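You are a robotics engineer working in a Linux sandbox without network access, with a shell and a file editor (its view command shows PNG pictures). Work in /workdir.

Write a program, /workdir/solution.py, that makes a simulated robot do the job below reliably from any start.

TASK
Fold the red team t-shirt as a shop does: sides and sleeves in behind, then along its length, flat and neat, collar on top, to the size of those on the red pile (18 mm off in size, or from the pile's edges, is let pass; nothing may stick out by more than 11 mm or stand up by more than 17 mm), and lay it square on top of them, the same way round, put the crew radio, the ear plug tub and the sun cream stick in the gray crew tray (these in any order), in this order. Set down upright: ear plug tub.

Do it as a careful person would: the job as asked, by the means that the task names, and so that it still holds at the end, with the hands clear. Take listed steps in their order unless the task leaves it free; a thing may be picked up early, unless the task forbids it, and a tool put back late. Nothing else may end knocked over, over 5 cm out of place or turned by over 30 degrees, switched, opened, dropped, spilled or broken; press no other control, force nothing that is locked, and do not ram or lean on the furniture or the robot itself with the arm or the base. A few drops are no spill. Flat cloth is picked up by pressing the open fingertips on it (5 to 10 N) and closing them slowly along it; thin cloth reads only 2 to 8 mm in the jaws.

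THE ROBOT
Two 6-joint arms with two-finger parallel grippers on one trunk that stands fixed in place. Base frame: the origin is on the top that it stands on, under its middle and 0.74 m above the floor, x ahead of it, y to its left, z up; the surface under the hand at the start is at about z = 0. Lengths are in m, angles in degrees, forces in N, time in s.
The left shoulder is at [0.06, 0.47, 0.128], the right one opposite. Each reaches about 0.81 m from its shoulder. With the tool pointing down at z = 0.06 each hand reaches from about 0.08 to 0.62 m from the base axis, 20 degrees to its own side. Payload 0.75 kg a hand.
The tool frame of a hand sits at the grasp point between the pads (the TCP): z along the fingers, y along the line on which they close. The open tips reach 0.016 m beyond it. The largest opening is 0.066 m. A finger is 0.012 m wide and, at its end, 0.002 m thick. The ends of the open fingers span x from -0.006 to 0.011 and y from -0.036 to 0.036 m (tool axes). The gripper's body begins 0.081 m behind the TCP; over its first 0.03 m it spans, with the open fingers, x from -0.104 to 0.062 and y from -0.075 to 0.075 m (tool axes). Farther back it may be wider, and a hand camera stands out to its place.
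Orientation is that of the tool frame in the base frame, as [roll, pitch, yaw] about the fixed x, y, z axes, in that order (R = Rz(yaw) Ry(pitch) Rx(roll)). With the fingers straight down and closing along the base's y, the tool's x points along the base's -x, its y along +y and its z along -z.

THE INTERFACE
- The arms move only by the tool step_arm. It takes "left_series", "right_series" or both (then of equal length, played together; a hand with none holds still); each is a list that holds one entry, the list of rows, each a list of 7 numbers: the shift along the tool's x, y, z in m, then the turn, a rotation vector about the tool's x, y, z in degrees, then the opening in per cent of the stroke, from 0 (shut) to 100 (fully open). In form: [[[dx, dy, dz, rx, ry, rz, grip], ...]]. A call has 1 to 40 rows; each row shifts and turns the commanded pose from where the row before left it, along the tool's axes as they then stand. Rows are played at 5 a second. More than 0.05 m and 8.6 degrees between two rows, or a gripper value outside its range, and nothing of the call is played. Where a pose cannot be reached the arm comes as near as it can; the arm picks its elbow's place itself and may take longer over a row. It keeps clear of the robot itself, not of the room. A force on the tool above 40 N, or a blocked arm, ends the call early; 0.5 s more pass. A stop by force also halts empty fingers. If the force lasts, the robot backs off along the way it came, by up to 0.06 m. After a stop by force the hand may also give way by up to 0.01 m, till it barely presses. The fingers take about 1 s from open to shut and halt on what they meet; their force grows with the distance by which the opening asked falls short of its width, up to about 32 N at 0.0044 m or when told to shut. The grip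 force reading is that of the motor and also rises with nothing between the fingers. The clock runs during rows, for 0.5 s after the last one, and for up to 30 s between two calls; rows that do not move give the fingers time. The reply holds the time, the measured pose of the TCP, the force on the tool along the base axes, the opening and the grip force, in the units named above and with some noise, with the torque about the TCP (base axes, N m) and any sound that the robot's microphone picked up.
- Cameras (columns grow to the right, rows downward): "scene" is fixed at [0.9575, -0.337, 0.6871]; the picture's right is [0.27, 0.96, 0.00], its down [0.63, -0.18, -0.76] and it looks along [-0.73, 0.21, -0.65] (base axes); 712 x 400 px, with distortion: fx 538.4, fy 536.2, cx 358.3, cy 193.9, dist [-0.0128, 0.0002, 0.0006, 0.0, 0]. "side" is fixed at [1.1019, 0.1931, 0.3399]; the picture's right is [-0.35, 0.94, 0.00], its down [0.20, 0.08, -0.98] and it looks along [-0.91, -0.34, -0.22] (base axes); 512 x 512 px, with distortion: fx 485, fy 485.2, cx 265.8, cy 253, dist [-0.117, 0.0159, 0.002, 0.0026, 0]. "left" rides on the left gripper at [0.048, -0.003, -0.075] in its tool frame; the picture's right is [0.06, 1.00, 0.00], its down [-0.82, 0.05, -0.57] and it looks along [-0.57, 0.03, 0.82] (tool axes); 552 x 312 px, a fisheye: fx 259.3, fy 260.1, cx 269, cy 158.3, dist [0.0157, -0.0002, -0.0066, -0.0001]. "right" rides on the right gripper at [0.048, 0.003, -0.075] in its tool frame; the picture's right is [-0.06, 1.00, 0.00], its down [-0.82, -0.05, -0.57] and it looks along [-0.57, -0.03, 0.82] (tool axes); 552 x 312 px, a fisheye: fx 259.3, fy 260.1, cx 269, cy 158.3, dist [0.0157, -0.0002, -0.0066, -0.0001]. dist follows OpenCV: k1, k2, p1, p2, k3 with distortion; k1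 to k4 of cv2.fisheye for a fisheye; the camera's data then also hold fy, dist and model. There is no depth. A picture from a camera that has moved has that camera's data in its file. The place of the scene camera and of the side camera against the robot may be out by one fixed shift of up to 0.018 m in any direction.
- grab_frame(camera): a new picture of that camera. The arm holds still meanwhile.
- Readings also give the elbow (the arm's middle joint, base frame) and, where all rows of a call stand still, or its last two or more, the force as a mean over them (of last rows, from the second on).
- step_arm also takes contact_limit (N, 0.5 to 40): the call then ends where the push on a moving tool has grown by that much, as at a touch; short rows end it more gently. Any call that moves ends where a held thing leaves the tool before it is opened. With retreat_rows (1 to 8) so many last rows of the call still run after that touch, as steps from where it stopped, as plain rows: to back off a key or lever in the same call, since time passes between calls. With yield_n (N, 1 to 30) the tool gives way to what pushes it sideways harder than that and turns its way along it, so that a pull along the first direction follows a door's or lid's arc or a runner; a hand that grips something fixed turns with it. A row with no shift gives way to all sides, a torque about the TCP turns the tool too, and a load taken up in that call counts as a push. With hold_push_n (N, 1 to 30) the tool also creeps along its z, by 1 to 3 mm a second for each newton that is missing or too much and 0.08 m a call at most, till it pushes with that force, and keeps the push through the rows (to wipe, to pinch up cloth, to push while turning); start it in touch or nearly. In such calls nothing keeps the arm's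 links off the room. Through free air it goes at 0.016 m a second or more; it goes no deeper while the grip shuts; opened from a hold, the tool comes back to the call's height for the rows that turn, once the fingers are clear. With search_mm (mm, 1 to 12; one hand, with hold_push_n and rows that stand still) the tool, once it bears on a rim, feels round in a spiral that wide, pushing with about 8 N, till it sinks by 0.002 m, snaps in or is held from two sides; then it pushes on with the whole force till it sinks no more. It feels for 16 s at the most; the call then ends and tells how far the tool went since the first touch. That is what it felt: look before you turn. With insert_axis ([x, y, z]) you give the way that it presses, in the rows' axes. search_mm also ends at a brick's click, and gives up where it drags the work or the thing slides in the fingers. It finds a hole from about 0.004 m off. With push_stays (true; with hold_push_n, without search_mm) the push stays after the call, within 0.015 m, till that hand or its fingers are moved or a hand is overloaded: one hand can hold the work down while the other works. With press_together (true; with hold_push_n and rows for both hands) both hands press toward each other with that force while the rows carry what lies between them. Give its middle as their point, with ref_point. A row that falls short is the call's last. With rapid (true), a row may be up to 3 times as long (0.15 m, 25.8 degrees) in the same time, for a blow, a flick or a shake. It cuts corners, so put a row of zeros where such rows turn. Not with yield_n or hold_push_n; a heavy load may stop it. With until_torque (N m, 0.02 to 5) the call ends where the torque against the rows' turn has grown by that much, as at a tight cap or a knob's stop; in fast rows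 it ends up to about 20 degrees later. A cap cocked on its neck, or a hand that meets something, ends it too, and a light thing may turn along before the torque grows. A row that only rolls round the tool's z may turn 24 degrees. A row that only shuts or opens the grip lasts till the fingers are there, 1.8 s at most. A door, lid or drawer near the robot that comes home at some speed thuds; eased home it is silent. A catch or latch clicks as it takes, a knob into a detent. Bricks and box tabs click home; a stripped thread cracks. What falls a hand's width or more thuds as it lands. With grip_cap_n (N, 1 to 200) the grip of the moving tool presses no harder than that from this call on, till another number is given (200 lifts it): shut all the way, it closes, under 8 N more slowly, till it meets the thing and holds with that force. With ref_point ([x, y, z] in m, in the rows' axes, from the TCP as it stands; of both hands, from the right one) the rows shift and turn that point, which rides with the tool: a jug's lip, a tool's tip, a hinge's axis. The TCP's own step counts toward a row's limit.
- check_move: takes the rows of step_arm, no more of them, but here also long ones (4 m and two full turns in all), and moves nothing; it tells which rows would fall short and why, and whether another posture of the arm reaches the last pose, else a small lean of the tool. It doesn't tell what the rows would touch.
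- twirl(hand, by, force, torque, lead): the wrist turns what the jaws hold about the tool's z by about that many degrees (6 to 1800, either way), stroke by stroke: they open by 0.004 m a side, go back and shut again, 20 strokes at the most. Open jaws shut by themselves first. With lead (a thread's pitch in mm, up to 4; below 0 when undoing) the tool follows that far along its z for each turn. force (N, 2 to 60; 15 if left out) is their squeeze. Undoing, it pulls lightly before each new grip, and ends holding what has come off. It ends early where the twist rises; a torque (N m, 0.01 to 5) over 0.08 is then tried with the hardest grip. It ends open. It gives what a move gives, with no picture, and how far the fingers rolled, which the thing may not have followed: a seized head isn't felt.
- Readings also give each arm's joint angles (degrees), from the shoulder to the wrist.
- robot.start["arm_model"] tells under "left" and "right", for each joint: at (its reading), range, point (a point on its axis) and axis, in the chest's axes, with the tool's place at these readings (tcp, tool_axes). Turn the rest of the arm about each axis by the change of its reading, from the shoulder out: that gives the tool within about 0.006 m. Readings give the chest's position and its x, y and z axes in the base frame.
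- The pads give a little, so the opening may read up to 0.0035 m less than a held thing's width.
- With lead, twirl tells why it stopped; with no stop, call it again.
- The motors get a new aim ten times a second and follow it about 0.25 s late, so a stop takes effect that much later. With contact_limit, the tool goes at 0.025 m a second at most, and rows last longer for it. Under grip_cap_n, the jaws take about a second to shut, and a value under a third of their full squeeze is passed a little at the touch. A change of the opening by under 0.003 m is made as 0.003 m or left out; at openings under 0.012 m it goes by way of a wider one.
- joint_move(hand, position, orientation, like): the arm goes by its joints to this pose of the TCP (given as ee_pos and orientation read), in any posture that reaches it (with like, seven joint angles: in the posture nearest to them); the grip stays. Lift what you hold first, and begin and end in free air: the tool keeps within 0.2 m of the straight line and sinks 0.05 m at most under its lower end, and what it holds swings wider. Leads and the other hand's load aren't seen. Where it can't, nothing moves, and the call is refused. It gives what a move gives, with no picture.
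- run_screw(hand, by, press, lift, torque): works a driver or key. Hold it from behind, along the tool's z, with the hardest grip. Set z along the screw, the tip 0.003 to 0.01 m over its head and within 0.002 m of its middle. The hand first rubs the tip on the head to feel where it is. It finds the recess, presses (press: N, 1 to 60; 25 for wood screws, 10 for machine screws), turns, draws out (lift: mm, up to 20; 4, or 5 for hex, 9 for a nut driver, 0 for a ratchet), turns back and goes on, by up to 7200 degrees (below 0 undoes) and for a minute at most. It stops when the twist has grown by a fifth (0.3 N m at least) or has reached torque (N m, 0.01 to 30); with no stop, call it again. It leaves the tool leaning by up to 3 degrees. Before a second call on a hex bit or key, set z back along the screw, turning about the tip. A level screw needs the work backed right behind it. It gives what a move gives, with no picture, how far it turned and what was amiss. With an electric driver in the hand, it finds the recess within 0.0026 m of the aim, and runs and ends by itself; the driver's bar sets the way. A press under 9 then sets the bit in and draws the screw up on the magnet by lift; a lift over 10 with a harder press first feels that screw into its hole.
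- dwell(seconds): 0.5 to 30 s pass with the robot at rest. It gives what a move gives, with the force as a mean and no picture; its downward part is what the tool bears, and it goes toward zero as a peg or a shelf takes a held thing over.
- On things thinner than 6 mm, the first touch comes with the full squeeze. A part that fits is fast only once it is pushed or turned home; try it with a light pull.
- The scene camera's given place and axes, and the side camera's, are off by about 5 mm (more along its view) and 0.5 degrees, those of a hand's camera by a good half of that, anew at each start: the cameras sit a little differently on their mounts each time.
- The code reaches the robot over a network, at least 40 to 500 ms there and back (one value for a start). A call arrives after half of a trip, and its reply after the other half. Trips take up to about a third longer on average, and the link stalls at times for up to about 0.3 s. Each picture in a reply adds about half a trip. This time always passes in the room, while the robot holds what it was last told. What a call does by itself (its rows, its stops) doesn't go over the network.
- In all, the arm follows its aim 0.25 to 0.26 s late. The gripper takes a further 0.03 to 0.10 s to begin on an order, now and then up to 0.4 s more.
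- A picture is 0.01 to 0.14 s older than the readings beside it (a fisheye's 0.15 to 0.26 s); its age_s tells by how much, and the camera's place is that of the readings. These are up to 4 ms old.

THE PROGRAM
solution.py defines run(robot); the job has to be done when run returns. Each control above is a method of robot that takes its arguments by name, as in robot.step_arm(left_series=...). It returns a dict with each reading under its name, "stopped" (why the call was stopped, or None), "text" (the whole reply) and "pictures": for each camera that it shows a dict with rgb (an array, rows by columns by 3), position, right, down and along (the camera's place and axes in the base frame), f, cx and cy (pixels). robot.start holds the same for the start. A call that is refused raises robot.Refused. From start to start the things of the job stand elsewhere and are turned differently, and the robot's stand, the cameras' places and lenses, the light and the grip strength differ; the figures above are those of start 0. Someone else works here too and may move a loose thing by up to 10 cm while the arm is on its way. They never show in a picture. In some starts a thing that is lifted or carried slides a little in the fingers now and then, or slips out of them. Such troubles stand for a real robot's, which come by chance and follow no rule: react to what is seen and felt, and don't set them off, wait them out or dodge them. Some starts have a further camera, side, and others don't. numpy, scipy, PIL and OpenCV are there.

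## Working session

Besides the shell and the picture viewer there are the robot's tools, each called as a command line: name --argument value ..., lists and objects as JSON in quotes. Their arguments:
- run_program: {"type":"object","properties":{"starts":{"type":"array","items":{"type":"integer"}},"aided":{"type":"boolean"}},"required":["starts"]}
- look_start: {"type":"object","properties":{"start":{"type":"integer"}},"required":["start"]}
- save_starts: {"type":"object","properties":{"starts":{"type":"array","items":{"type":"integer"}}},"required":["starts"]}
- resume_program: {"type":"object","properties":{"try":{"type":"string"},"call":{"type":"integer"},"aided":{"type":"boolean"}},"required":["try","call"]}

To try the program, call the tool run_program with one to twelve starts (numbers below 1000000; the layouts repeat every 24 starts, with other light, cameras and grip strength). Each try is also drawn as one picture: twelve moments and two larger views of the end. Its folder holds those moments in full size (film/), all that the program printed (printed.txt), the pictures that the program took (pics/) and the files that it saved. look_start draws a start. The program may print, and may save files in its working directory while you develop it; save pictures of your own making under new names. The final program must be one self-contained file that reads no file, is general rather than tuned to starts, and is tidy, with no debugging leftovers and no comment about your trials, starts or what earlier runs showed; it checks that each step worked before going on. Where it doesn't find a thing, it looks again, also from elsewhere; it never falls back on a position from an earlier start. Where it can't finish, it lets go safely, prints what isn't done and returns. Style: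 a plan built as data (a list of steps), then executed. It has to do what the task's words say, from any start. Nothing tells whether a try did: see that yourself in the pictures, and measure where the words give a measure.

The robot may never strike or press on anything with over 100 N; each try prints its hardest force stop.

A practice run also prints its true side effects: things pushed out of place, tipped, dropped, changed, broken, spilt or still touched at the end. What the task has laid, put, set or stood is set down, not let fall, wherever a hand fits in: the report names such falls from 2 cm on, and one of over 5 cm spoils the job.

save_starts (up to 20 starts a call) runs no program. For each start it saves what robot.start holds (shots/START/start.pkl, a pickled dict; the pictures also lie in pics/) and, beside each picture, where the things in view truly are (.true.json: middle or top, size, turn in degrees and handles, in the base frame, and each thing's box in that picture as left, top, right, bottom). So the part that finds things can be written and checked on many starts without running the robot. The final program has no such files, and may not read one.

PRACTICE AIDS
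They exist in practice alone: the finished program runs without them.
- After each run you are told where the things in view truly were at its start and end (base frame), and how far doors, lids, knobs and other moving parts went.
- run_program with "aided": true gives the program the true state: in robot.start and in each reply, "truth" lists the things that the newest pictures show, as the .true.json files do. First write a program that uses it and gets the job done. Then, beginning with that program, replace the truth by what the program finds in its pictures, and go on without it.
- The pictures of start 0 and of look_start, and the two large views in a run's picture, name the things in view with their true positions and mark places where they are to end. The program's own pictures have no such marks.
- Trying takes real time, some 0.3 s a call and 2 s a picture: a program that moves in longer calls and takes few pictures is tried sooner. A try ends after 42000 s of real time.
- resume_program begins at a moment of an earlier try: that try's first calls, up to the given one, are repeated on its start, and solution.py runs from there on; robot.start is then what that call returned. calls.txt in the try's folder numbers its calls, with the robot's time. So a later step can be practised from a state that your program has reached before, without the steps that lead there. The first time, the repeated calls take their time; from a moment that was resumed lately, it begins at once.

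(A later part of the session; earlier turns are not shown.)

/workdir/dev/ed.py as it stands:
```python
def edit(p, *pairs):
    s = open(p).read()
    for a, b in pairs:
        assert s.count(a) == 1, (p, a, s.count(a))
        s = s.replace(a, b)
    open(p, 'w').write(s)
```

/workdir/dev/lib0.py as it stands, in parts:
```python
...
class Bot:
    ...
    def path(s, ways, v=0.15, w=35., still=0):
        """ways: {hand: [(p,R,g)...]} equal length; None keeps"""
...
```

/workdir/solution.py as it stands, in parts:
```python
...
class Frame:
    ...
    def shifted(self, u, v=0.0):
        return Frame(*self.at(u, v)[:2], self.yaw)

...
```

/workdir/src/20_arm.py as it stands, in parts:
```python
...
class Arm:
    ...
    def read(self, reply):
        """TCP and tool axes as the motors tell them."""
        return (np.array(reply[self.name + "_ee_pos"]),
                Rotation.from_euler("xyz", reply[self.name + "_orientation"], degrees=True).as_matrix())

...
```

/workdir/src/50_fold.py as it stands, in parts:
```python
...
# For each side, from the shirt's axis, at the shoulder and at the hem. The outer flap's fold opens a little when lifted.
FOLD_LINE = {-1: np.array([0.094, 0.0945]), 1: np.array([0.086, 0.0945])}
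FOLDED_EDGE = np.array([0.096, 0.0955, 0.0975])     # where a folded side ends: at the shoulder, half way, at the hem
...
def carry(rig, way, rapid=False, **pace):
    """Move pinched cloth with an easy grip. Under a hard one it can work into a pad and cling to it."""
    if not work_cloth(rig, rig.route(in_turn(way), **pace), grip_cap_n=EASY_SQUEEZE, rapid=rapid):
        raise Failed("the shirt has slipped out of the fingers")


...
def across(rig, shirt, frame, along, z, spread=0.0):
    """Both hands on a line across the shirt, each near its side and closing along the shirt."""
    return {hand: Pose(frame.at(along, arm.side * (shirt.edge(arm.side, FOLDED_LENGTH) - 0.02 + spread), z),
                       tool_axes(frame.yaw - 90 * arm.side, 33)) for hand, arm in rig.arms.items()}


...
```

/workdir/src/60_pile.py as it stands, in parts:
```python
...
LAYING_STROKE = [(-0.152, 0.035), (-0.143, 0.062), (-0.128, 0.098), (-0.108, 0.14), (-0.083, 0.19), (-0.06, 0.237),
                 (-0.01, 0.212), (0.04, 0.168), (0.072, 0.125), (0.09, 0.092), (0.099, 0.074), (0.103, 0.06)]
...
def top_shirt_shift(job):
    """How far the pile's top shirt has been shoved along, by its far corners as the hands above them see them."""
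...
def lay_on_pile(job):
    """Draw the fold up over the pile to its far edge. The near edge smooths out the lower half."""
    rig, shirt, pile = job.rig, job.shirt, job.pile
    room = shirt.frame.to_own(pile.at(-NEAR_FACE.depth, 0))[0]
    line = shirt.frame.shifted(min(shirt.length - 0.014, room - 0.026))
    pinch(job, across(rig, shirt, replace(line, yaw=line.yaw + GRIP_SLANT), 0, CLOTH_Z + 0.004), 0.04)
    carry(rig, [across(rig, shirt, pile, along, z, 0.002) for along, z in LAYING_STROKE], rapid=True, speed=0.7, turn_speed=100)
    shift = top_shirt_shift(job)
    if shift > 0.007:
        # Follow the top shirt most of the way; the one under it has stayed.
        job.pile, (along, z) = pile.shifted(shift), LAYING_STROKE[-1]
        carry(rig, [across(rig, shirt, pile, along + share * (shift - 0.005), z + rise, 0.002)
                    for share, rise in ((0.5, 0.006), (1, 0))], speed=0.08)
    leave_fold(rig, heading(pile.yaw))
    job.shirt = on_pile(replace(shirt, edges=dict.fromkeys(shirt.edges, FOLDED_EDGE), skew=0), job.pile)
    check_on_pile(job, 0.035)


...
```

```bash
cd /workdir; for d in runs/137_*; do grep -h "SLABS" $d/log.txt $d/printed.txt 2>/dev/null | sed -n 2p | cut -c1-260; done; python3 - <<'E'
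import glob,re,json,numpy as np
R=[]
for f in sorted(glob.glob('/workdir/runs/12[34]*/log.txt')):
    L=open(f).read().splitlines(); s=[l for l in L if 'TRUE shirt' in l][-1]
    c=np.array(json.loads(re.search(r'corners (\[\[.*?\]\])',s)[1])); neck=np.array(json.loads(re.search(r'neck (\[.*?\])',s)[1])); own=np.array(json.loads(re.search(r'own (\[\[.*?\]\])',s)[1]))
    sl=[(json.loads(m[1]),float(m[2])) for m in (re.match(r'   TRUE folded.*(\[.*\]) (\S+)',l) for l in L) if m]
    (x,y,z),yaw=[q for q in sl if q[0][2]>20][-1]; a=np.radians(yaw-90); u=lambda p:(p[...,0]-x)*np.cos(a)+(p[...,1]-y)*np.sin(a)
    R.append([*np.sort(u(c)),u(neck),*u(own[:2])])
R=np.array(R); print(len(R),R.mean(0).round(1),R.std(0).round(1))
E
```

```text
   SLABS held shift 1.5 hem [-117, -109] hemz [50, 51] low [-3, 0] mid [9, 3] neck [-109, 19] top 77 home 
   SLABS held shift 1.0 hem [-106, -115] hemz [52, 51] low [0, 4] mid [11, -1] neck [-104, 21] top 81 home 
   SLABS held shift 1.0 hem [-125, -124] hemz [50, 52] low [-5, -1] mid [1, -4] neck [-114, 3] top 74 home 
   SLABS held shift 3.0 hem [-120, -105] hemz [45, 50] low [1, 0] mid [9, 5] neck [-106, 28] top 80 home 
   SLABS held shift 13.5 hem [-117, -129] hemz [51, 49] low [-13, 1] mid [-1, 2] neck [-113, 0] top 83 home 
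   SLABS held shift 1.0 hem [-109, -109] hemz [50, 52] low [-1, 2] mid [11, 1] neck [-105, 3] top 78 home 
   SLABS held shift 1.0 hem [-116, -116] hemz [52, 51] low [1, 3] mid [8, -1] neck [-107, -3] top 78 home 
   SLABS held shift 15.5 hem [-128, -129] hemz [44, 49] low [-20, -1] mid [-9, 2] neck [-126, 0] top 78 home 
   SLABS held shift 4.0 hem [-123, -124] hemz [49, 51] low [-5, 1] mid [-1, 1] neck [-117, -1] top 81 home 
   SLABS held shift 4.0 hem [-124, -125] hemz [47, 52] low [1, -2] mid [9, 1] neck [-95, 22] top 78 home 
   SLABS held shift 11.0 hem [-129, -129] hemz [42, 49] low [-10, -5] mid [-3, -4] neck [-114, -26] top 79 home 
   SLABS held shift 0.5 hem [-100, -115] hemz [52, 49] low [2, 6] mid [16, 6] neck [-99, 28] top 81 home 
24 [-115.9 -109.3  114.7  121.9 -104.  -118.  -117.7] [6.7 7.6 5.7 5.5 5.3 7.3 7.2]
```

```bash
cd /workdir; for d in runs/138_* runs/139_*; do echo $d; grep -h "^TRIAL" $d/solution.py | cut -c1-400; tail -n 3 $d/solution.py >/dev/null; grep -h "TRIAL *=" $d/solution.py | cut -c1-400; cat $d/printed.txt | sed -e 's/sleeves.*mid/mid/' -e 's/box.*slab/slab/' | cut -c1-220; done; ls -d runs/137_*
```

```text
runs/138_start542
STOP='smooth'; SNAP=False; SIDES=(); TRIAL="swing(job,.015,.061); state(job,'a'); swing(job,.015,.056); state(job,'b'); smooth_shirt(job); state(job,'sm')"
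start neck [-103, -13] hem [[-122, -29], [-113, 59]] mid [9, -1] top 76 slab [[0, 4]]
down neck [-103, -13] hem [[-122, -29], [-113, 59]] mid [9, -1] top 75 slab [[0, 4]] F [np.float64(1.0), np.float64(3.0)] z [64, 64]
a neck [-103, -13] hem [[-122, -29], [-113, 59]] mid [9, -1] top 75 slab [[0, 4]]
down neck [-102, -13] hem [[-122, -29], [-113, 59]] mid [9, -1] top 72 slab [[0, 4]] F [np.float64(2.0), np.float64(4.0)] z [59, 59]
b neck [-102, -11] hem [[-123, -27], [-113, 60]] mid [9, 0] top 71 slab [[0, 4]]
sm neck [-103, -13] hem [[-123, -29], [-113, 60]] mid [9, -1] top 69 slab [[0, 4]]
runs/139_start542
STOP='smooth'; SNAP=False; SIDES=(); TRIAL="swing(job,.015,.052); state(job,'a'); swing(job,.015,.048); state(job,'b'); swing(job,.015,.044); state(job,'c')"
start neck [-103, -13] hem [[-122, -29], [-113, 59]] mid [9, -1] top 76 slab [[0, 4]]
down neck [-102, -13] hem [[-122, -29], [-112, 60]] mid [9, -1] top 71 slab [[0, 4]] F [3, 4] z [56, 57]
a neck [-102, -11] hem [[-122, -28], [-113, 63]] mid [9, -1] top 72 slab [[0, 4]]
down neck [-101, -11] hem [[-122, -28], [-112, 63]] mid [9, 0] top 70 slab [[0, 4]] F [6, 7] z [55, 54]
b neck [-101, -8] hem [[-122, -27], [-113, 66]] mid [9, 0] top 70 slab [[0, 4]]
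down neck [-101, -8] hem [[-122, -27], [-112, 65]] mid [9, 0] top 70 slab [[1, 4]] F [9, 9] z [54, 53]
c neck [-101, -5] hem [[-122, -26], [-112, 67]] mid [9, 1] top 70 slab [[1, 4]]
runs/137_start133
runs/137_start176
runs/137_start190
runs/137_start517
runs/137_start525
runs/137_start527
runs/137_start528
runs/137_start529
runs/137_start536
runs/137_start541
runs/137_start542
runs/137_start547
```

```bash
cd /workdir; python3 - <<'E'
import sys; sys.path.insert(0,'dev')
from ed import edit
edit('src/50_fold.py',("1: np.array([0.086, 0.0945])}","1: np.array([0.0875, 0.09])}"))
edit('src/60_pile.py',('''    shift = top_shirt_shift(job)
    if shift > 0.007:
        # Follow the top shirt most of the way; the one under it has stayed.
        job.pile, (along, z) = pile.shifted(shift), LAYING_STROKE[-1]
        carry(rig, [across(rig, shirt, pile, along + share * (shift - 0.005), z + rise, 0.002)
''','''    # Where the top shirt has slid, follow it most of the way, for the one under it has stayed.
    shift = top_shirt_shift(job) - 0.005
    if shift > 0.002:
        job.pile, (along, z) = pile.shifted(shift), LAYING_STROKE[-1]
        carry(rig, [across(rig, shirt, pile, along + share * shift, z + rise, 0.002)
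'''))
E
cat src/[0-9]*.py > solution.py; python3 -m py_compile solution.py; diff dev/final_144.py solution.py; cp solution.py dev/final_145.py; cp -r src src_old18
```

```text
690c690
< FOLD_LINE = {-1: np.array([0.094, 0.0945]), 1: np.array([0.086, 0.0945])}
---
> FOLD_LINE = {-1: np.array([0.094, 0.0945]), 1: np.array([0.0875, 0.09])}
1058,1060c1058,1060
<     shift = top_shirt_shift(job)
<     if shift > 0.007:
<         # Follow the top shirt most of the way; the one under it has stayed.
---
>     # Where the top shirt has slid, follow it most of the way, for the one under it has stayed.
>     shift = top_shirt_shift(job) - 0.005
>     if shift > 0.002:
1062c1062
<         carry(rig, [across(rig, shirt, pile, along + share * (shift - 0.005), z + rise, 0.002)
---
>         carry(rig, [across(rig, shirt, pile, along + share * shift, z + rise, 0.002)
```

run_program --starts '[588,589,590,591,592,593,594,595,596,597,598,599]'

```text
start 588: the program ran to its end; ended at 493 s after 257 calls; force stops 0; side effects: none; picture: runs/145_start588/film.png
truly, at the start (base frame, m): red team t-shirt middle [0.321, 0.05, 0.002], its own corners (two of the hem, then the upper outer ends) [[0.581, -0.132, 0.002], [0.581, 0.232, 0.003], [0.194, 0.324, 0.003], [0.194, -0.224, 0.003]], the middle of its top edge [0.097, 0.05, 0.002], 100% lying open; crew radio middle [0.506, -0.24, 0.015], turned 97.0 degrees; gray crew tray top [0.335, -0.35, 0.004], turned 90.0 degrees; ear plug tub middle [0.471, -0.339, 0.023], turned 81.0 degrees; sun cream stick middle [0.522, -0.433, 0.035], turned 108.0 degrees; folded team t-shirt middle [0.402, 0.454, 0.031], turned 88.0 degrees; folded team t-shirt middle [0.404, 0.453, 0.01], turned 85.0 degrees; gray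 crew tray middle [0.335, -0.35, 0.015], turned 90.0 degrees
truly, at the end (base frame, m): red team t-shirt middle [0.419, 0.463, 0.052], its own corners (two of the hem, then the upper outer ends) [[0.284, 0.436, 0.051], [0.303, 0.508, 0.052], [0.378, 0.385, 0.056], [0.391, 0.528, 0.051]], the middle of its top edge [0.305, 0.473, 0.048], 27% lying open; crew radio middle [0.318, -0.319, 0.019], turned 91.0 degrees; gray crew tray top [0.335, -0.35, 0.004], turned 90.0 degrees; ear plug tub middle [0.375, -0.395, 0.027], turned 122.0 degrees; sun cream stick middle [0.287, -0.397, 0.039], turned 119.0 degrees; folded team t-shirt middle [0.405, 0.459, 0.031], turned 89.0 degrees; gray crew tray middle [0.335, -0.35, 0.015], turned 90.0 degrees; folded team t-shirt middle [0.403, 0.458, 0.01], turned 88.0 degrees
Not done: smooth the shirt flat and square on the pile (the shirt does not lie square on the pile)

start 589: the program ran to its end; ended at 435 s after 245 calls; force stops 0; side effects: none; picture: runs/145_start589/film.png
truly, at the start (base frame, m): red team t-shirt middle [0.371, 0.05, 0.002], its own corners (two of the hem, then the upper outer ends) [[0.631, -0.132, 0.002], [0.631, 0.232, 0.003], [0.244, 0.324, 0.003], [0.244, -0.224, 0.003]], the middle of its top edge [0.147, 0.05, 0.002], 100% lying open; crew radio middle [0.547, -0.202, 0.015], turned 97.0 degrees; gray crew tray top [0.385, -0.35, 0.004], turned 90.0 degrees; ear plug tub middle [0.565, -0.281, 0.023], turned 67.0 degrees; sun cream stick middle [0.557, -0.417, 0.035], turned 105.0 degrees; gray crew tray middle [0.385, -0.35, 0.015], turned 90.0 degrees
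truly, at the end (base frame, m): red team t-shirt middle [0.487, 0.432, 0.051], its own corners (two of the hem, then the upper outer ends) [[0.351, 0.401, 0.051], [0.362, 0.48, 0.052], [0.437, 0.374, 0.055], [0.45, 0.487, 0.051]], the middle of its top edge [0.377, 0.443, 0.048], 28% lying open; crew radio middle [0.369, -0.318, 0.019], turned 90.0 degrees; gray crew tray top [0.385, -0.35, 0.004], turned 90.0 degrees; ear plug tub middle [0.425, -0.394, 0.027], turned 8.0 degrees; sun cream stick middle [0.338, -0.398, 0.039], turned 115.0 degrees; gray crew tray middle [0.385, -0.35, 0.015], turned 90.0 degrees; folded team t-shirt middle [0.475, 0.431, 0.031], turned 87.0 degrees; folded team t-shirt middle [0.48, 0.434, 0.01], turned 86.0 degrees

start 590: the program ran to its end; ended at 460 s after 262 calls; force stops 0; side effects: none; picture: runs/145_start590/film.png
truly, at the start (base frame, m): red team t-shirt middle [0.321, 0.0, 0.002], its own corners (two of the hem, then the upper outer ends) [[0.581, -0.182, 0.002], [0.581, 0.182, 0.003], [0.194, 0.274, 0.003], [0.194, -0.274, 0.003]], the middle of its top edge [0.097, 0.0, 0.002], 100% lying open; crew radio middle [0.389, -0.239, 0.015], turned 91.0 degrees; gray crew tray top [0.335, -0.4, 0.004], turned 90.0 degrees; ear plug tub middle [0.55, -0.398, 0.023], turned 118.0 degrees; sun cream stick middle [0.525, -0.329, 0.035], turned 122.0 degrees; folded team t-shirt middle [0.361, 0.419, 0.031], turned 107.0 degrees; folded team t-shirt middle [0.363, 0.41, 0.01], turned 105.0 degrees; gray crew tray middle [0.335, -0.4, 0.015], turned 90.0 degrees
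truly, at the end (base frame, m): red team t-shirt middle [0.384, 0.431, 0.052], its own corners (two of the hem, then the upper outer ends) [[0.282, 0.355, 0.05], [0.252, 0.411, 0.052], [0.359, 0.368, 0.056], [0.329, 0.472, 0.051]], the middle of its top edge [0.275, 0.41, 0.051], 28% lying open; crew radio middle [0.321, -0.368, 0.019], turned 90.0 degrees; gray crew tray top [0.335, -0.4, 0.004], turned 90.0 degrees; ear plug tub middle [0.377, -0.445, 0.027], turned 109.0 degrees; sun cream stick middle [0.289, -0.448, 0.039], turned 162.0 degrees; folded team t-shirt middle [0.368, 0.426, 0.031], turned 108.0 degrees; folded team t-shirt middle [0.367, 0.422, 0.01], turned 108.0 degrees; gray crew tray middle [0.335, -0.4, 0.015], turned 90.0 degrees

start 591: the program ran to its end; ended at 523 s after 278 calls; force stops 0; side effects: none; picture: runs/145_start591/film.png
truly, at the start (base frame, m): red team t-shirt middle [0.371, 0.05, 0.002], its own corners (two of the hem, then the upper outer ends) [[0.631, -0.132, 0.002], [0.631, 0.232, 0.003], [0.244, 0.324, 0.003], [0.244, -0.224, 0.003]], the middle of its top edge [0.147, 0.05, 0.002], 100% lying open; crew radio middle [0.566, -0.198, 0.015], turned 71.0 degrees; gray crew tray top [0.385, -0.35, 0.004], turned 90.0 degrees; ear plug tub middle [0.586, -0.372, 0.023], turned 115.0 degrees; sun cream stick middle [0.516, -0.395, 0.035], turned 90.0 degrees; folded team t-shirt middle [0.414, 0.472, 0.031], turned 95.0 degrees; folded team t-shirt middle [0.414, 0.466, 0.01], turned 92.0 degrees; gray crew tray middle [0.385, -0.35, 0.015], turned 90.0 degrees
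truly, at the end (base frame, m): red team t-shirt middle [0.434, 0.482, 0.052], its own corners (two of the hem, then the upper outer ends) [[0.32, 0.442, 0.051], [0.31, 0.514, 0.055], [0.399, 0.408, 0.055], [0.388, 0.537, 0.051]], the middle of its top edge [0.32, 0.464, 0.051], 27% lying open; crew radio middle [0.365, -0.32, 0.019], turned 90.0 degrees; gray crew tray top [0.385, -0.35, 0.004], turned 90.0 degrees; ear plug tub middle [0.425, -0.397, 0.027], turned 101.0 degrees; sun cream stick middle [0.339, -0.4, 0.039], turned 100.0 degrees; folded team t-shirt middle [0.43, 0.481, 0.031], turned 94.0 degrees; gray crew tray middle [0.385, -0.35, 0.015], turned 90.0 degrees; folded team t-shirt middle [0.414, 0.474, 0.01], turned 95.0 degrees
ear plug tub: it has slid in the fingers; trying again

start 592: the program ran to its end; ended at 635 s after 276 calls; force stops 0; side effects: none; picture: runs/145_start592/film.png
truly, at the start (base frame, m): red team t-shirt middle [0.321, 0.05, 0.002], its own corners (two of the hem, then the upper outer ends) [[0.581, -0.132, 0.002], [0.581, 0.232, 0.003], [0.194, 0.324, 0.003], [0.194, -0.224, 0.003]], the middle of its top edge [0.097, 0.05, 0.002], 100% lying open; crew radio middle [0.372, -0.196, 0.015], turned 69.0 degrees; gray crew tray top [0.335, -0.35, 0.004], turned 90.0 degrees; ear plug tub middle [0.492, -0.316, 0.023], turned 80.0 degrees; sun cream stick middle [0.476, -0.453, 0.035], turned 111.0 degrees; folded team t-shirt middle [0.38, 0.485, 0.031], turned 73.0 degrees; folded team t-shirt middle [0.381, 0.481, 0.01], turned 70.0 degrees; gray crew tray middle [0.335, -0.35, 0.015], turned 90.0 degrees
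truly, at the end (base frame, m): red team t-shirt middle [0.385, 0.492, 0.052], its own corners (two of the hem, then the upper outer ends) [[0.256, 0.477, 0.054], [0.274, 0.555, 0.052], [0.323, 0.445, 0.057], [0.358, 0.561, 0.051]], the middle of its top edge [0.277, 0.52, 0.049], 27% lying open; crew radio middle [0.319, -0.321, 0.019], turned 90.0 degrees; gray crew tray top [0.335, -0.35, 0.004], turned 90.0 degrees; ear plug tub middle [0.374, -0.396, 0.027], turned 70.0 degrees; sun cream stick middle [0.289, -0.401, 0.039], turned 121.0 degrees; folded team t-shirt middle [0.381, 0.486, 0.031], turned 77.0 degrees; gray crew tray middle [0.335, -0.35, 0.015], turned 90.0 degrees; folded team t-shirt middle [0.372, 0.496, 0.01], turned 76.0 degrees

start 593: the program ran to its end; ended at 544 s after 285 calls; force stops 0; side effects: none; picture: runs/145_start593/film.png
truly, at the start (base frame, m): red team t-shirt middle [0.321, 0.05, 0.002], its own corners (two of the hem, then the upper outer ends) [[0.581, -0.132, 0.002], [0.581, 0.232, 0.003], [0.194, 0.324, 0.003], [0.194, -0.224, 0.003]], the middle of its top edge [0.097, 0.05, 0.002], 100% lying open; crew radio middle [0.422, -0.208, 0.015], turned 80.0 degrees; gray crew tray top [0.335, -0.35, 0.004], turned 90.0 degrees; ear plug tub middle [0.53, -0.242, 0.023], turned 66.0 degrees; sun cream stick middle [0.476, -0.404, 0.035], turned 100.0 degrees; folded team t-shirt middle [0.35, 0.502, 0.031], turned 109.0 degrees; folded team t-shirt middle [0.352, 0.493, 0.01], turned 106.0 degrees; gray crew tray middle [0.335, -0.35, 0.015], turned 90.0 degrees
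truly, at the end (base frame, m): red team t-shirt middle [0.356, 0.504, 0.052], its own corners (two of the hem, then the upper outer ends) [[0.267, 0.41, 0.051], [0.228, 0.484, 0.051], [0.347, 0.421, 0.055], [0.305, 0.544, 0.051]], the middle of its top edge [0.248, 0.457, 0.049], 28% lying open; crew radio middle [0.321, -0.321, 0.019], turned 90.0 degrees; gray crew tray top [0.335, -0.35, 0.004], turned 90.0 degrees; ear plug tub middle [0.377, -0.396, 0.027], turned 106.0 degrees; sun cream stick middle [0.29, -0.398, 0.039], turned 110.0 degrees; folded team t-shirt middle [0.346, 0.501, 0.031], turned 114.0 degrees; gray crew tray middle [0.335, -0.35, 0.015], turned 90.0 degrees; folded team t-shirt middle [0.345, 0.502, 0.01], turned 113.0 degrees
ear plug tub: it has been moved; trying again

start 594: the program ran to its end; ended at 462 s after 245 calls; force stops 0; side effects: none; picture: runs/145_start594/film.png
truly, at the start (base frame, m): red team t-shirt middle [0.321, 0.0, 0.002], its own corners (two of the hem, then the upper outer ends) [[0.581, -0.182, 0.002], [0.581, 0.182, 0.003], [0.194, 0.274, 0.003], [0.194, -0.274, 0.003]], the middle of its top edge [0.097, 0.0, 0.002], 100% lying open; crew radio middle [0.463, -0.238, 0.015], turned 105.0 degrees; gray crew tray top [0.335, -0.4, 0.004], turned 90.0 degrees; ear plug tub middle [0.528, -0.411, 0.023], turned 65.0 degrees; sun cream stick middle [0.464, -0.324, 0.035], turned 81.0 degrees; folded team t-shirt middle [0.405, 0.422, 0.031], turned 77.0 degrees; folded team t-shirt middle [0.407, 0.423, 0.01], turned 74.0 degrees; gray crew tray middle [0.335, -0.4, 0.015], turned 90.0 degrees
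truly, at the end (base frame, m): red team t-shirt middle [0.413, 0.426, 0.052], its own corners (two of the hem, then the upper outer ends) [[0.284, 0.392, 0.051], [0.289, 0.48, 0.051], [0.376, 0.365, 0.055], [0.394, 0.493, 0.051]], the middle of its top edge [0.299, 0.442, 0.049], 28% lying open; crew radio middle [0.32, -0.37, 0.019], turned 88.0 degrees; gray crew tray top [0.335, -0.4, 0.004], turned 90.0 degrees; ear plug tub middle [0.376, -0.447, 0.027], turned 56.0 degrees; sun cream stick middle [0.287, -0.448, 0.039], turned 52.0 degrees; folded team t-shirt middle [0.409, 0.424, 0.031], turned 84.0 degrees; folded team t-shirt middle [0.404, 0.43, 0.01], turned 82.0 degrees; gray crew tray middle [0.335, -0.4, 0.015], turned 90.0 degrees

start 595: the program ran to its end; ended at 452 s after 249 calls; force stops 0; side effects: none; picture: runs/145_start595/film.png
truly, at the start (base frame, m): red team t-shirt middle [0.371, 0.05, 0.002], its own corners (two of the hem, then the upper outer ends) [[0.631, -0.132, 0.002], [0.631, 0.232, 0.003], [0.244, 0.324, 0.003], [0.244, -0.224, 0.003]], the middle of its top edge [0.147, 0.05, 0.002], 100% lying open; crew radio middle [0.562, -0.198, 0.015], turned 100.0 degrees; gray crew tray top [0.385, -0.35, 0.004], turned 90.0 degrees; ear plug tub middle [0.589, -0.319, 0.023], turned 123.0 degrees; sun cream stick middle [0.559, -0.413, 0.035], turned 108.0 degrees; folded team t-shirt middle [0.381, 0.474, 0.031], turned 97.0 degrees; folded team t-shirt middle [0.38, 0.466, 0.01], turned 94.0 degrees; gray crew tray middle [0.385, -0.35, 0.015], turned 90.0 degrees
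truly, at the end (base frame, m): red team t-shirt middle [0.386, 0.479, 0.052], its own corners (two of the hem, then the upper outer ends) [[0.262, 0.415, 0.048], [0.259, 0.497, 0.053], [0.355, 0.406, 0.057], [0.345, 0.54, 0.051]], the middle of its top edge [0.275, 0.47, 0.048], 27% lying open; crew radio middle [0.366, -0.321, 0.019], turned 90.0 degrees; gray crew tray top [0.385, -0.35, 0.004], turned 90.0 degrees; ear plug tub middle [0.427, -0.396, 0.027], turned 114.0 degrees; sun cream stick middle [0.337, -0.399, 0.039], turned 119.0 degrees; folded team t-shirt middle [0.379, 0.482, 0.031], turned 98.0 degrees; folded team t-shirt middle [0.373, 0.476, 0.01], turned 98.0 degrees; gray crew tray middle [0.385, -0.35, 0.015], turned 90.0 degrees

start 596: the program ran to its end; ended at 586 s after 257 calls; force stops 0; side effects: none; picture: runs/145_start596/film.png
truly, at the start (base frame, m): red team t-shirt middle [0.321, 0.1, 0.002], its own corners (two of the hem, then the upper outer ends) [[0.581, -0.082, 0.002], [0.581, 0.282, 0.003], [0.194, 0.374, 0.003], [0.194, -0.174, 0.003]], the middle of its top edge [0.097, 0.1, 0.002], 100% lying open; crew radio middle [0.508, -0.21, 0.015], turned 91.0 degrees; gray crew tray top [0.335, -0.3, 0.004], turned 90.0 degrees; ear plug tub middle [0.491, -0.293, 0.023], turned 87.0 degrees; sun cream stick middle [0.391, -0.425, 0.035], turned 86.0 degrees; gray crew tray middle [0.335, -0.3, 0.015], turned 90.0 degrees
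truly, at the end (base frame, m): red team t-shirt middle [0.352, 0.545, 0.052], its own corners (two of the hem, then the upper outer ends) [[0.249, 0.443, 0.049], [0.239, 0.513, 0.051], [0.336, 0.469, 0.055], [0.298, 0.59, 0.051]], the middle of its top edge [0.251, 0.497, 0.05], 27% lying open; crew radio middle [0.319, -0.27, 0.019], turned 91.0 degrees; gray crew tray top [0.335, -0.3, 0.004], turned 90.0 degrees; ear plug tub middle [0.376, -0.344, 0.027], turned 97.0 degrees; sun cream stick middle [0.288, -0.348, 0.039], turned 27.0 degrees; folded team t-shirt middle [0.344, 0.533, 0.031], turned 118.0 degrees; gray crew tray middle [0.335, -0.3, 0.015], turned 90.0 degrees; folded team t-shirt middle [0.343, 0.533, 0.01], turned 118.0 degrees

start 597: the program ran to its end; ended at 500 s after 267 calls; force stops 0; side effects: none; picture: runs/145_start597/film.png
truly, at the start (base frame, m): red team t-shirt middle [0.321, 0.05, 0.002], its own corners (two of the hem, then the upper outer ends) [[0.581, -0.132, 0.002], [0.581, 0.232, 0.003], [0.194, 0.324, 0.003], [0.194, -0.224, 0.003]], the middle of its top edge [0.097, 0.05, 0.002], 100% lying open; crew radio middle [0.514, -0.242, 0.015], turned 125.0 degrees; gray crew tray top [0.335, -0.35, 0.004], turned 90.0 degrees; ear plug tub middle [0.507, -0.368, 0.023], turned 59.0 degrees; sun cream stick middle [0.541, -0.437, 0.035], turned 115.0 degrees; folded team t-shirt middle [0.412, 0.478, 0.031], turned 103.0 degrees; folded team t-shirt middle [0.413, 0.468, 0.01], turned 100.0 degrees; gray crew tray middle [0.335, -0.35, 0.015], turned 90.0 degrees
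truly, at the end (base frame, m): red team t-shirt middle [0.427, 0.481, 0.052], its own corners (two of the hem, then the upper outer ends) [[0.313, 0.419, 0.052], [0.294, 0.475, 0.053], [0.405, 0.413, 0.055], [0.368, 0.525, 0.051]], the middle of its top edge [0.318, 0.467, 0.049], 27% lying open; crew radio middle [0.32, -0.317, 0.019], turned 90.0 degrees; gray crew tray top [0.335, -0.35, 0.004], turned 90.0 degrees; ear plug tub middle [0.377, -0.395, 0.027], turned 57.0 degrees; sun cream stick middle [0.288, -0.398, 0.039], turned 145.0 degrees; gray crew tray middle [0.335, -0.35, 0.015], turned 90.0 degrees; folded team t-shirt middle [0.419, 0.483, 0.031], turned 103.0 degrees; folded team t-shirt middle [0.414, 0.477, 0.01], turned 102.0 degrees
ear plug tub: it has slid in the fingers; trying again

start 598: the program ran to its end; ended at 439 s after 253 calls; force stops 0; side effects: none; picture: runs/145_start598/film.png
truly, at the start (base frame, m): red team t-shirt middle [0.371, 0.05, 0.002], its own corners (two of the hem, then the upper outer ends) [[0.631, -0.132, 0.002], [0.631, 0.232, 0.003], [0.244, 0.324, 0.003], [0.244, -0.224, 0.003]], the middle of its top edge [0.147, 0.05, 0.002], 100% lying open; crew radio middle [0.521, -0.218, 0.015], turned 91.0 degrees; gray crew tray top [0.385, -0.35, 0.004], turned 90.0 degrees; ear plug tub middle [0.531, -0.315, 0.023], turned 84.0 degrees; sun cream stick middle [0.542, -0.429, 0.035], turned 81.0 degrees; folded team t-shirt middle [0.382, 0.471, 0.031], turned 103.0 degrees; folded team t-shirt middle [0.383, 0.462, 0.01], turned 100.0 degrees; gray crew tray middle [0.385, -0.35, 0.015], turned 90.0 degrees
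truly, at the end (base frame, m): red team t-shirt middle [0.389, 0.479, 0.052], its own corners (two of the hem, then the upper outer ends) [[0.288, 0.402, 0.052], [0.257, 0.47, 0.05], [0.367, 0.408, 0.055], [0.342, 0.519, 0.051]], the middle of its top edge [0.275, 0.459, 0.05], 28% lying open; crew radio middle [0.365, -0.317, 0.019], turned 91.0 degrees; gray crew tray top [0.385, -0.35, 0.004], turned 90.0 degrees; ear plug tub middle [0.423, -0.395, 0.027], turned 105.0 degrees; sun cream stick middle [0.335, -0.399, 0.039], turned 91.0 degrees; folded team t-shirt middle [0.376, 0.476, 0.031], turned 106.0 degrees; folded team t-shirt middle [0.375, 0.47, 0.01], turned 104.0 degrees; gray crew tray middle [0.385, -0.35, 0.015], turned 90.0 degrees

start 599: the program ran to its end; ended at 474 s after 260 calls; force stops 0; side effects: none; picture: runs/145_start599/film.png
truly, at the start (base frame, m): red team t-shirt middle [0.371, 0.1, 0.002], its own corners (two of the hem, then the upper outer ends) [[0.631, -0.082, 0.002], [0.631, 0.282, 0.003], [0.244, 0.374, 0.003], [0.244, -0.174, 0.003]], the middle of its top edge [0.147, 0.1, 0.002], 100% lying open; crew radio middle [0.563, -0.211, 0.015], turned 76.0 degrees; gray crew tray top [0.385, -0.3, 0.004], turned 90.0 degrees; ear plug tub middle [0.532, -0.333, 0.023], turned 113.0 degrees; sun cream stick middle [0.547, -0.407, 0.035], turned 64.0 degrees; folded team t-shirt middle [0.429, 0.519, 0.031], turned 105.0 degrees; folded team t-shirt middle [0.43, 0.51, 0.01], turned 102.0 degrees; gray crew tray middle [0.385, -0.3, 0.015], turned 90.0 degrees
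truly, at the end (base frame, m): red team t-shirt middle [0.442, 0.531, 0.052], its own corners (two of the hem, then the upper outer ends) [[0.334, 0.471, 0.05], [0.321, 0.53, 0.052], [0.417, 0.459, 0.059], [0.391, 0.575, 0.051]], the middle of its top edge [0.325, 0.506, 0.051], 27% lying open; crew radio middle [0.368, -0.269, 0.019], turned 90.0 degrees; gray crew tray top [0.385, -0.3, 0.004], turned 90.0 degrees; ear plug tub middle [0.424, -0.345, 0.027], turned 102.0 degrees; sun cream stick middle [0.334, -0.348, 0.039], turned 32.0 degrees; gray crew tray middle [0.385, -0.3, 0.015], turned 90.0 degrees; folded team t-shirt middle [0.425, 0.525, 0.031], turned 109.0 degrees; folded team t-shirt middle [0.424, 0.521, 0.01], turned 108.0 degrees
```

```bash
cd /workdir; export OMP_NUM_THREADS=1; python3 dev/so.py 145; cp view/a.png view/so145.png; python3 dev/fu.py 145; cp view/a.png view/fu145.png; python3 dev/zn.py 145; python3 dev/fo.py 145
```

```text
145/588 size 254x216 fill 0.90 beyond median edge: near,far,left,right [8, 4, 5, 9]
145/589 size 259x219 fill 0.89 beyond median edge: near,far,left,right [6, 9, 4, 10]
145/590 size 248x221 fill 0.89 beyond median edge: near,far,left,right [2, 3, 9, 10]
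145/591 size 254x215 fill 0.89 beyond median edge: near,far,left,right [9, 4, 5, 11]
145/592 size 249x216 fill 0.90 beyond median edge: near,far,left,right [6, 2, 10, 5]
145/593 size 251x211 fill 0.90 beyond median edge: near,far,left,right [10, 2, 4, 9]
145/594 size 249x210 fill 0.92 beyond median edge: near,far,left,right [11, 1, 4, 3]
145/595 size 247x208 fill 0.92 beyond median edge: near,far,left,right [8, 6, 4, 4]
145/596 size 253x214 fill 0.89 beyond median edge: near,far,left,right [11, 2, 9, 6]
145/597 size 256x216 fill 0.90 beyond median edge: near,far,left,right [6, 4, 8, 8]
145/598 size 251x218 fill 0.91 beyond median edge: near,far,left,right [4, 9, 5, 9]
145/599 size 257x211 fill 0.91 beyond median edge: near,far,left,right [7, 3, 5, 5]
145/588 lay w222 | L[117,115,105] R[106,102,95] w223 fit u[-136,133] v[-100,118] seen 0.84
145/589 lay w214 | L[108,106,104] R[107,104,97] w215 fit u[-133,122] v[-106,107] seen 0.91
145/590 lay w224 | L[112,109,102] R[112,109,102] w224 fit u[-133,119] v[-106,106] seen 0.86
145/591 lay w215 | L[104,104,98] R[111,108,99] w215 fit u[-134,130] v[-107,103] seen 0.89
145/592 lay w216 | L[108,106,100] R[106,104,101] w214 fit u[-133,131] v[-104,108] seen 0.92
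145/593 lay w215 | L[105,105,101] R[110,107,102] w215 fit u[-135,117] v[-105,104] seen 0.85
145/594 lay w216 | L[106,106,100] R[110,109,104] w216 fit u[-134,115] v[-108,104] seen 0.93
145/595 lay w213 | L[106,106,100] R[107,104,97] w213 fit u[-133,119] v[-108,106] seen 0.90
145/596 lay w220 | L[117,114,102] R[105,101,95] w222 fit u[-134,121] v[-100,116] seen 0.87
145/597 lay w216 | L[105,105,100] R[110,108,101] w215 fit u[-134,118] v[-111,105] seen 0.89
145/598 lay w220 | L[107,105,100] R[115,110,103] w222 fit u[-133,123] v[-107,105] seen 0.90
145/599 lay w214 | L[107,106,99] R[105,101,105] w212 fit u[-137,128] v[-103,108] seen 0.92
588 seen [4, -1] look [-3, 0] tips [[103, 64], [101, -65]]
589 seen [6, -4] look [-1, 0] tips [[99, 71], [99, -71]]
590 seen [0, 1] look [-2, -1] tips [[100, 71], [101, -73]]
591 seen [15, 5] look [4, -1] tips [[100, 71], [99, -72]]
592 seen [15, 9] look [6, -1] tips [[102, 68], [101, -68]]
593 seen [-2, -1] look [0, 0] tips [[100, 74], [102, -70]]
594 seen [6, 4] look [-1, 0] tips [[101, 75], [100, -68]]
595 seen [3, 0] look [-1, -2] tips [[100, 67], [99, -69]]
596 seen [2, -2] look [-4, 0] tips [[99, 71], [98, -65]]
597 seen [2, 1] look [-1, -1] tips [[99, 68], [100, -68]]
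598 seen [2, -2] look [-1, 1] tips [[97, 74], [101, -70]]
599 seen [3, -3] look [-1, 0] tips [[103, 71], [100, -74]]
```

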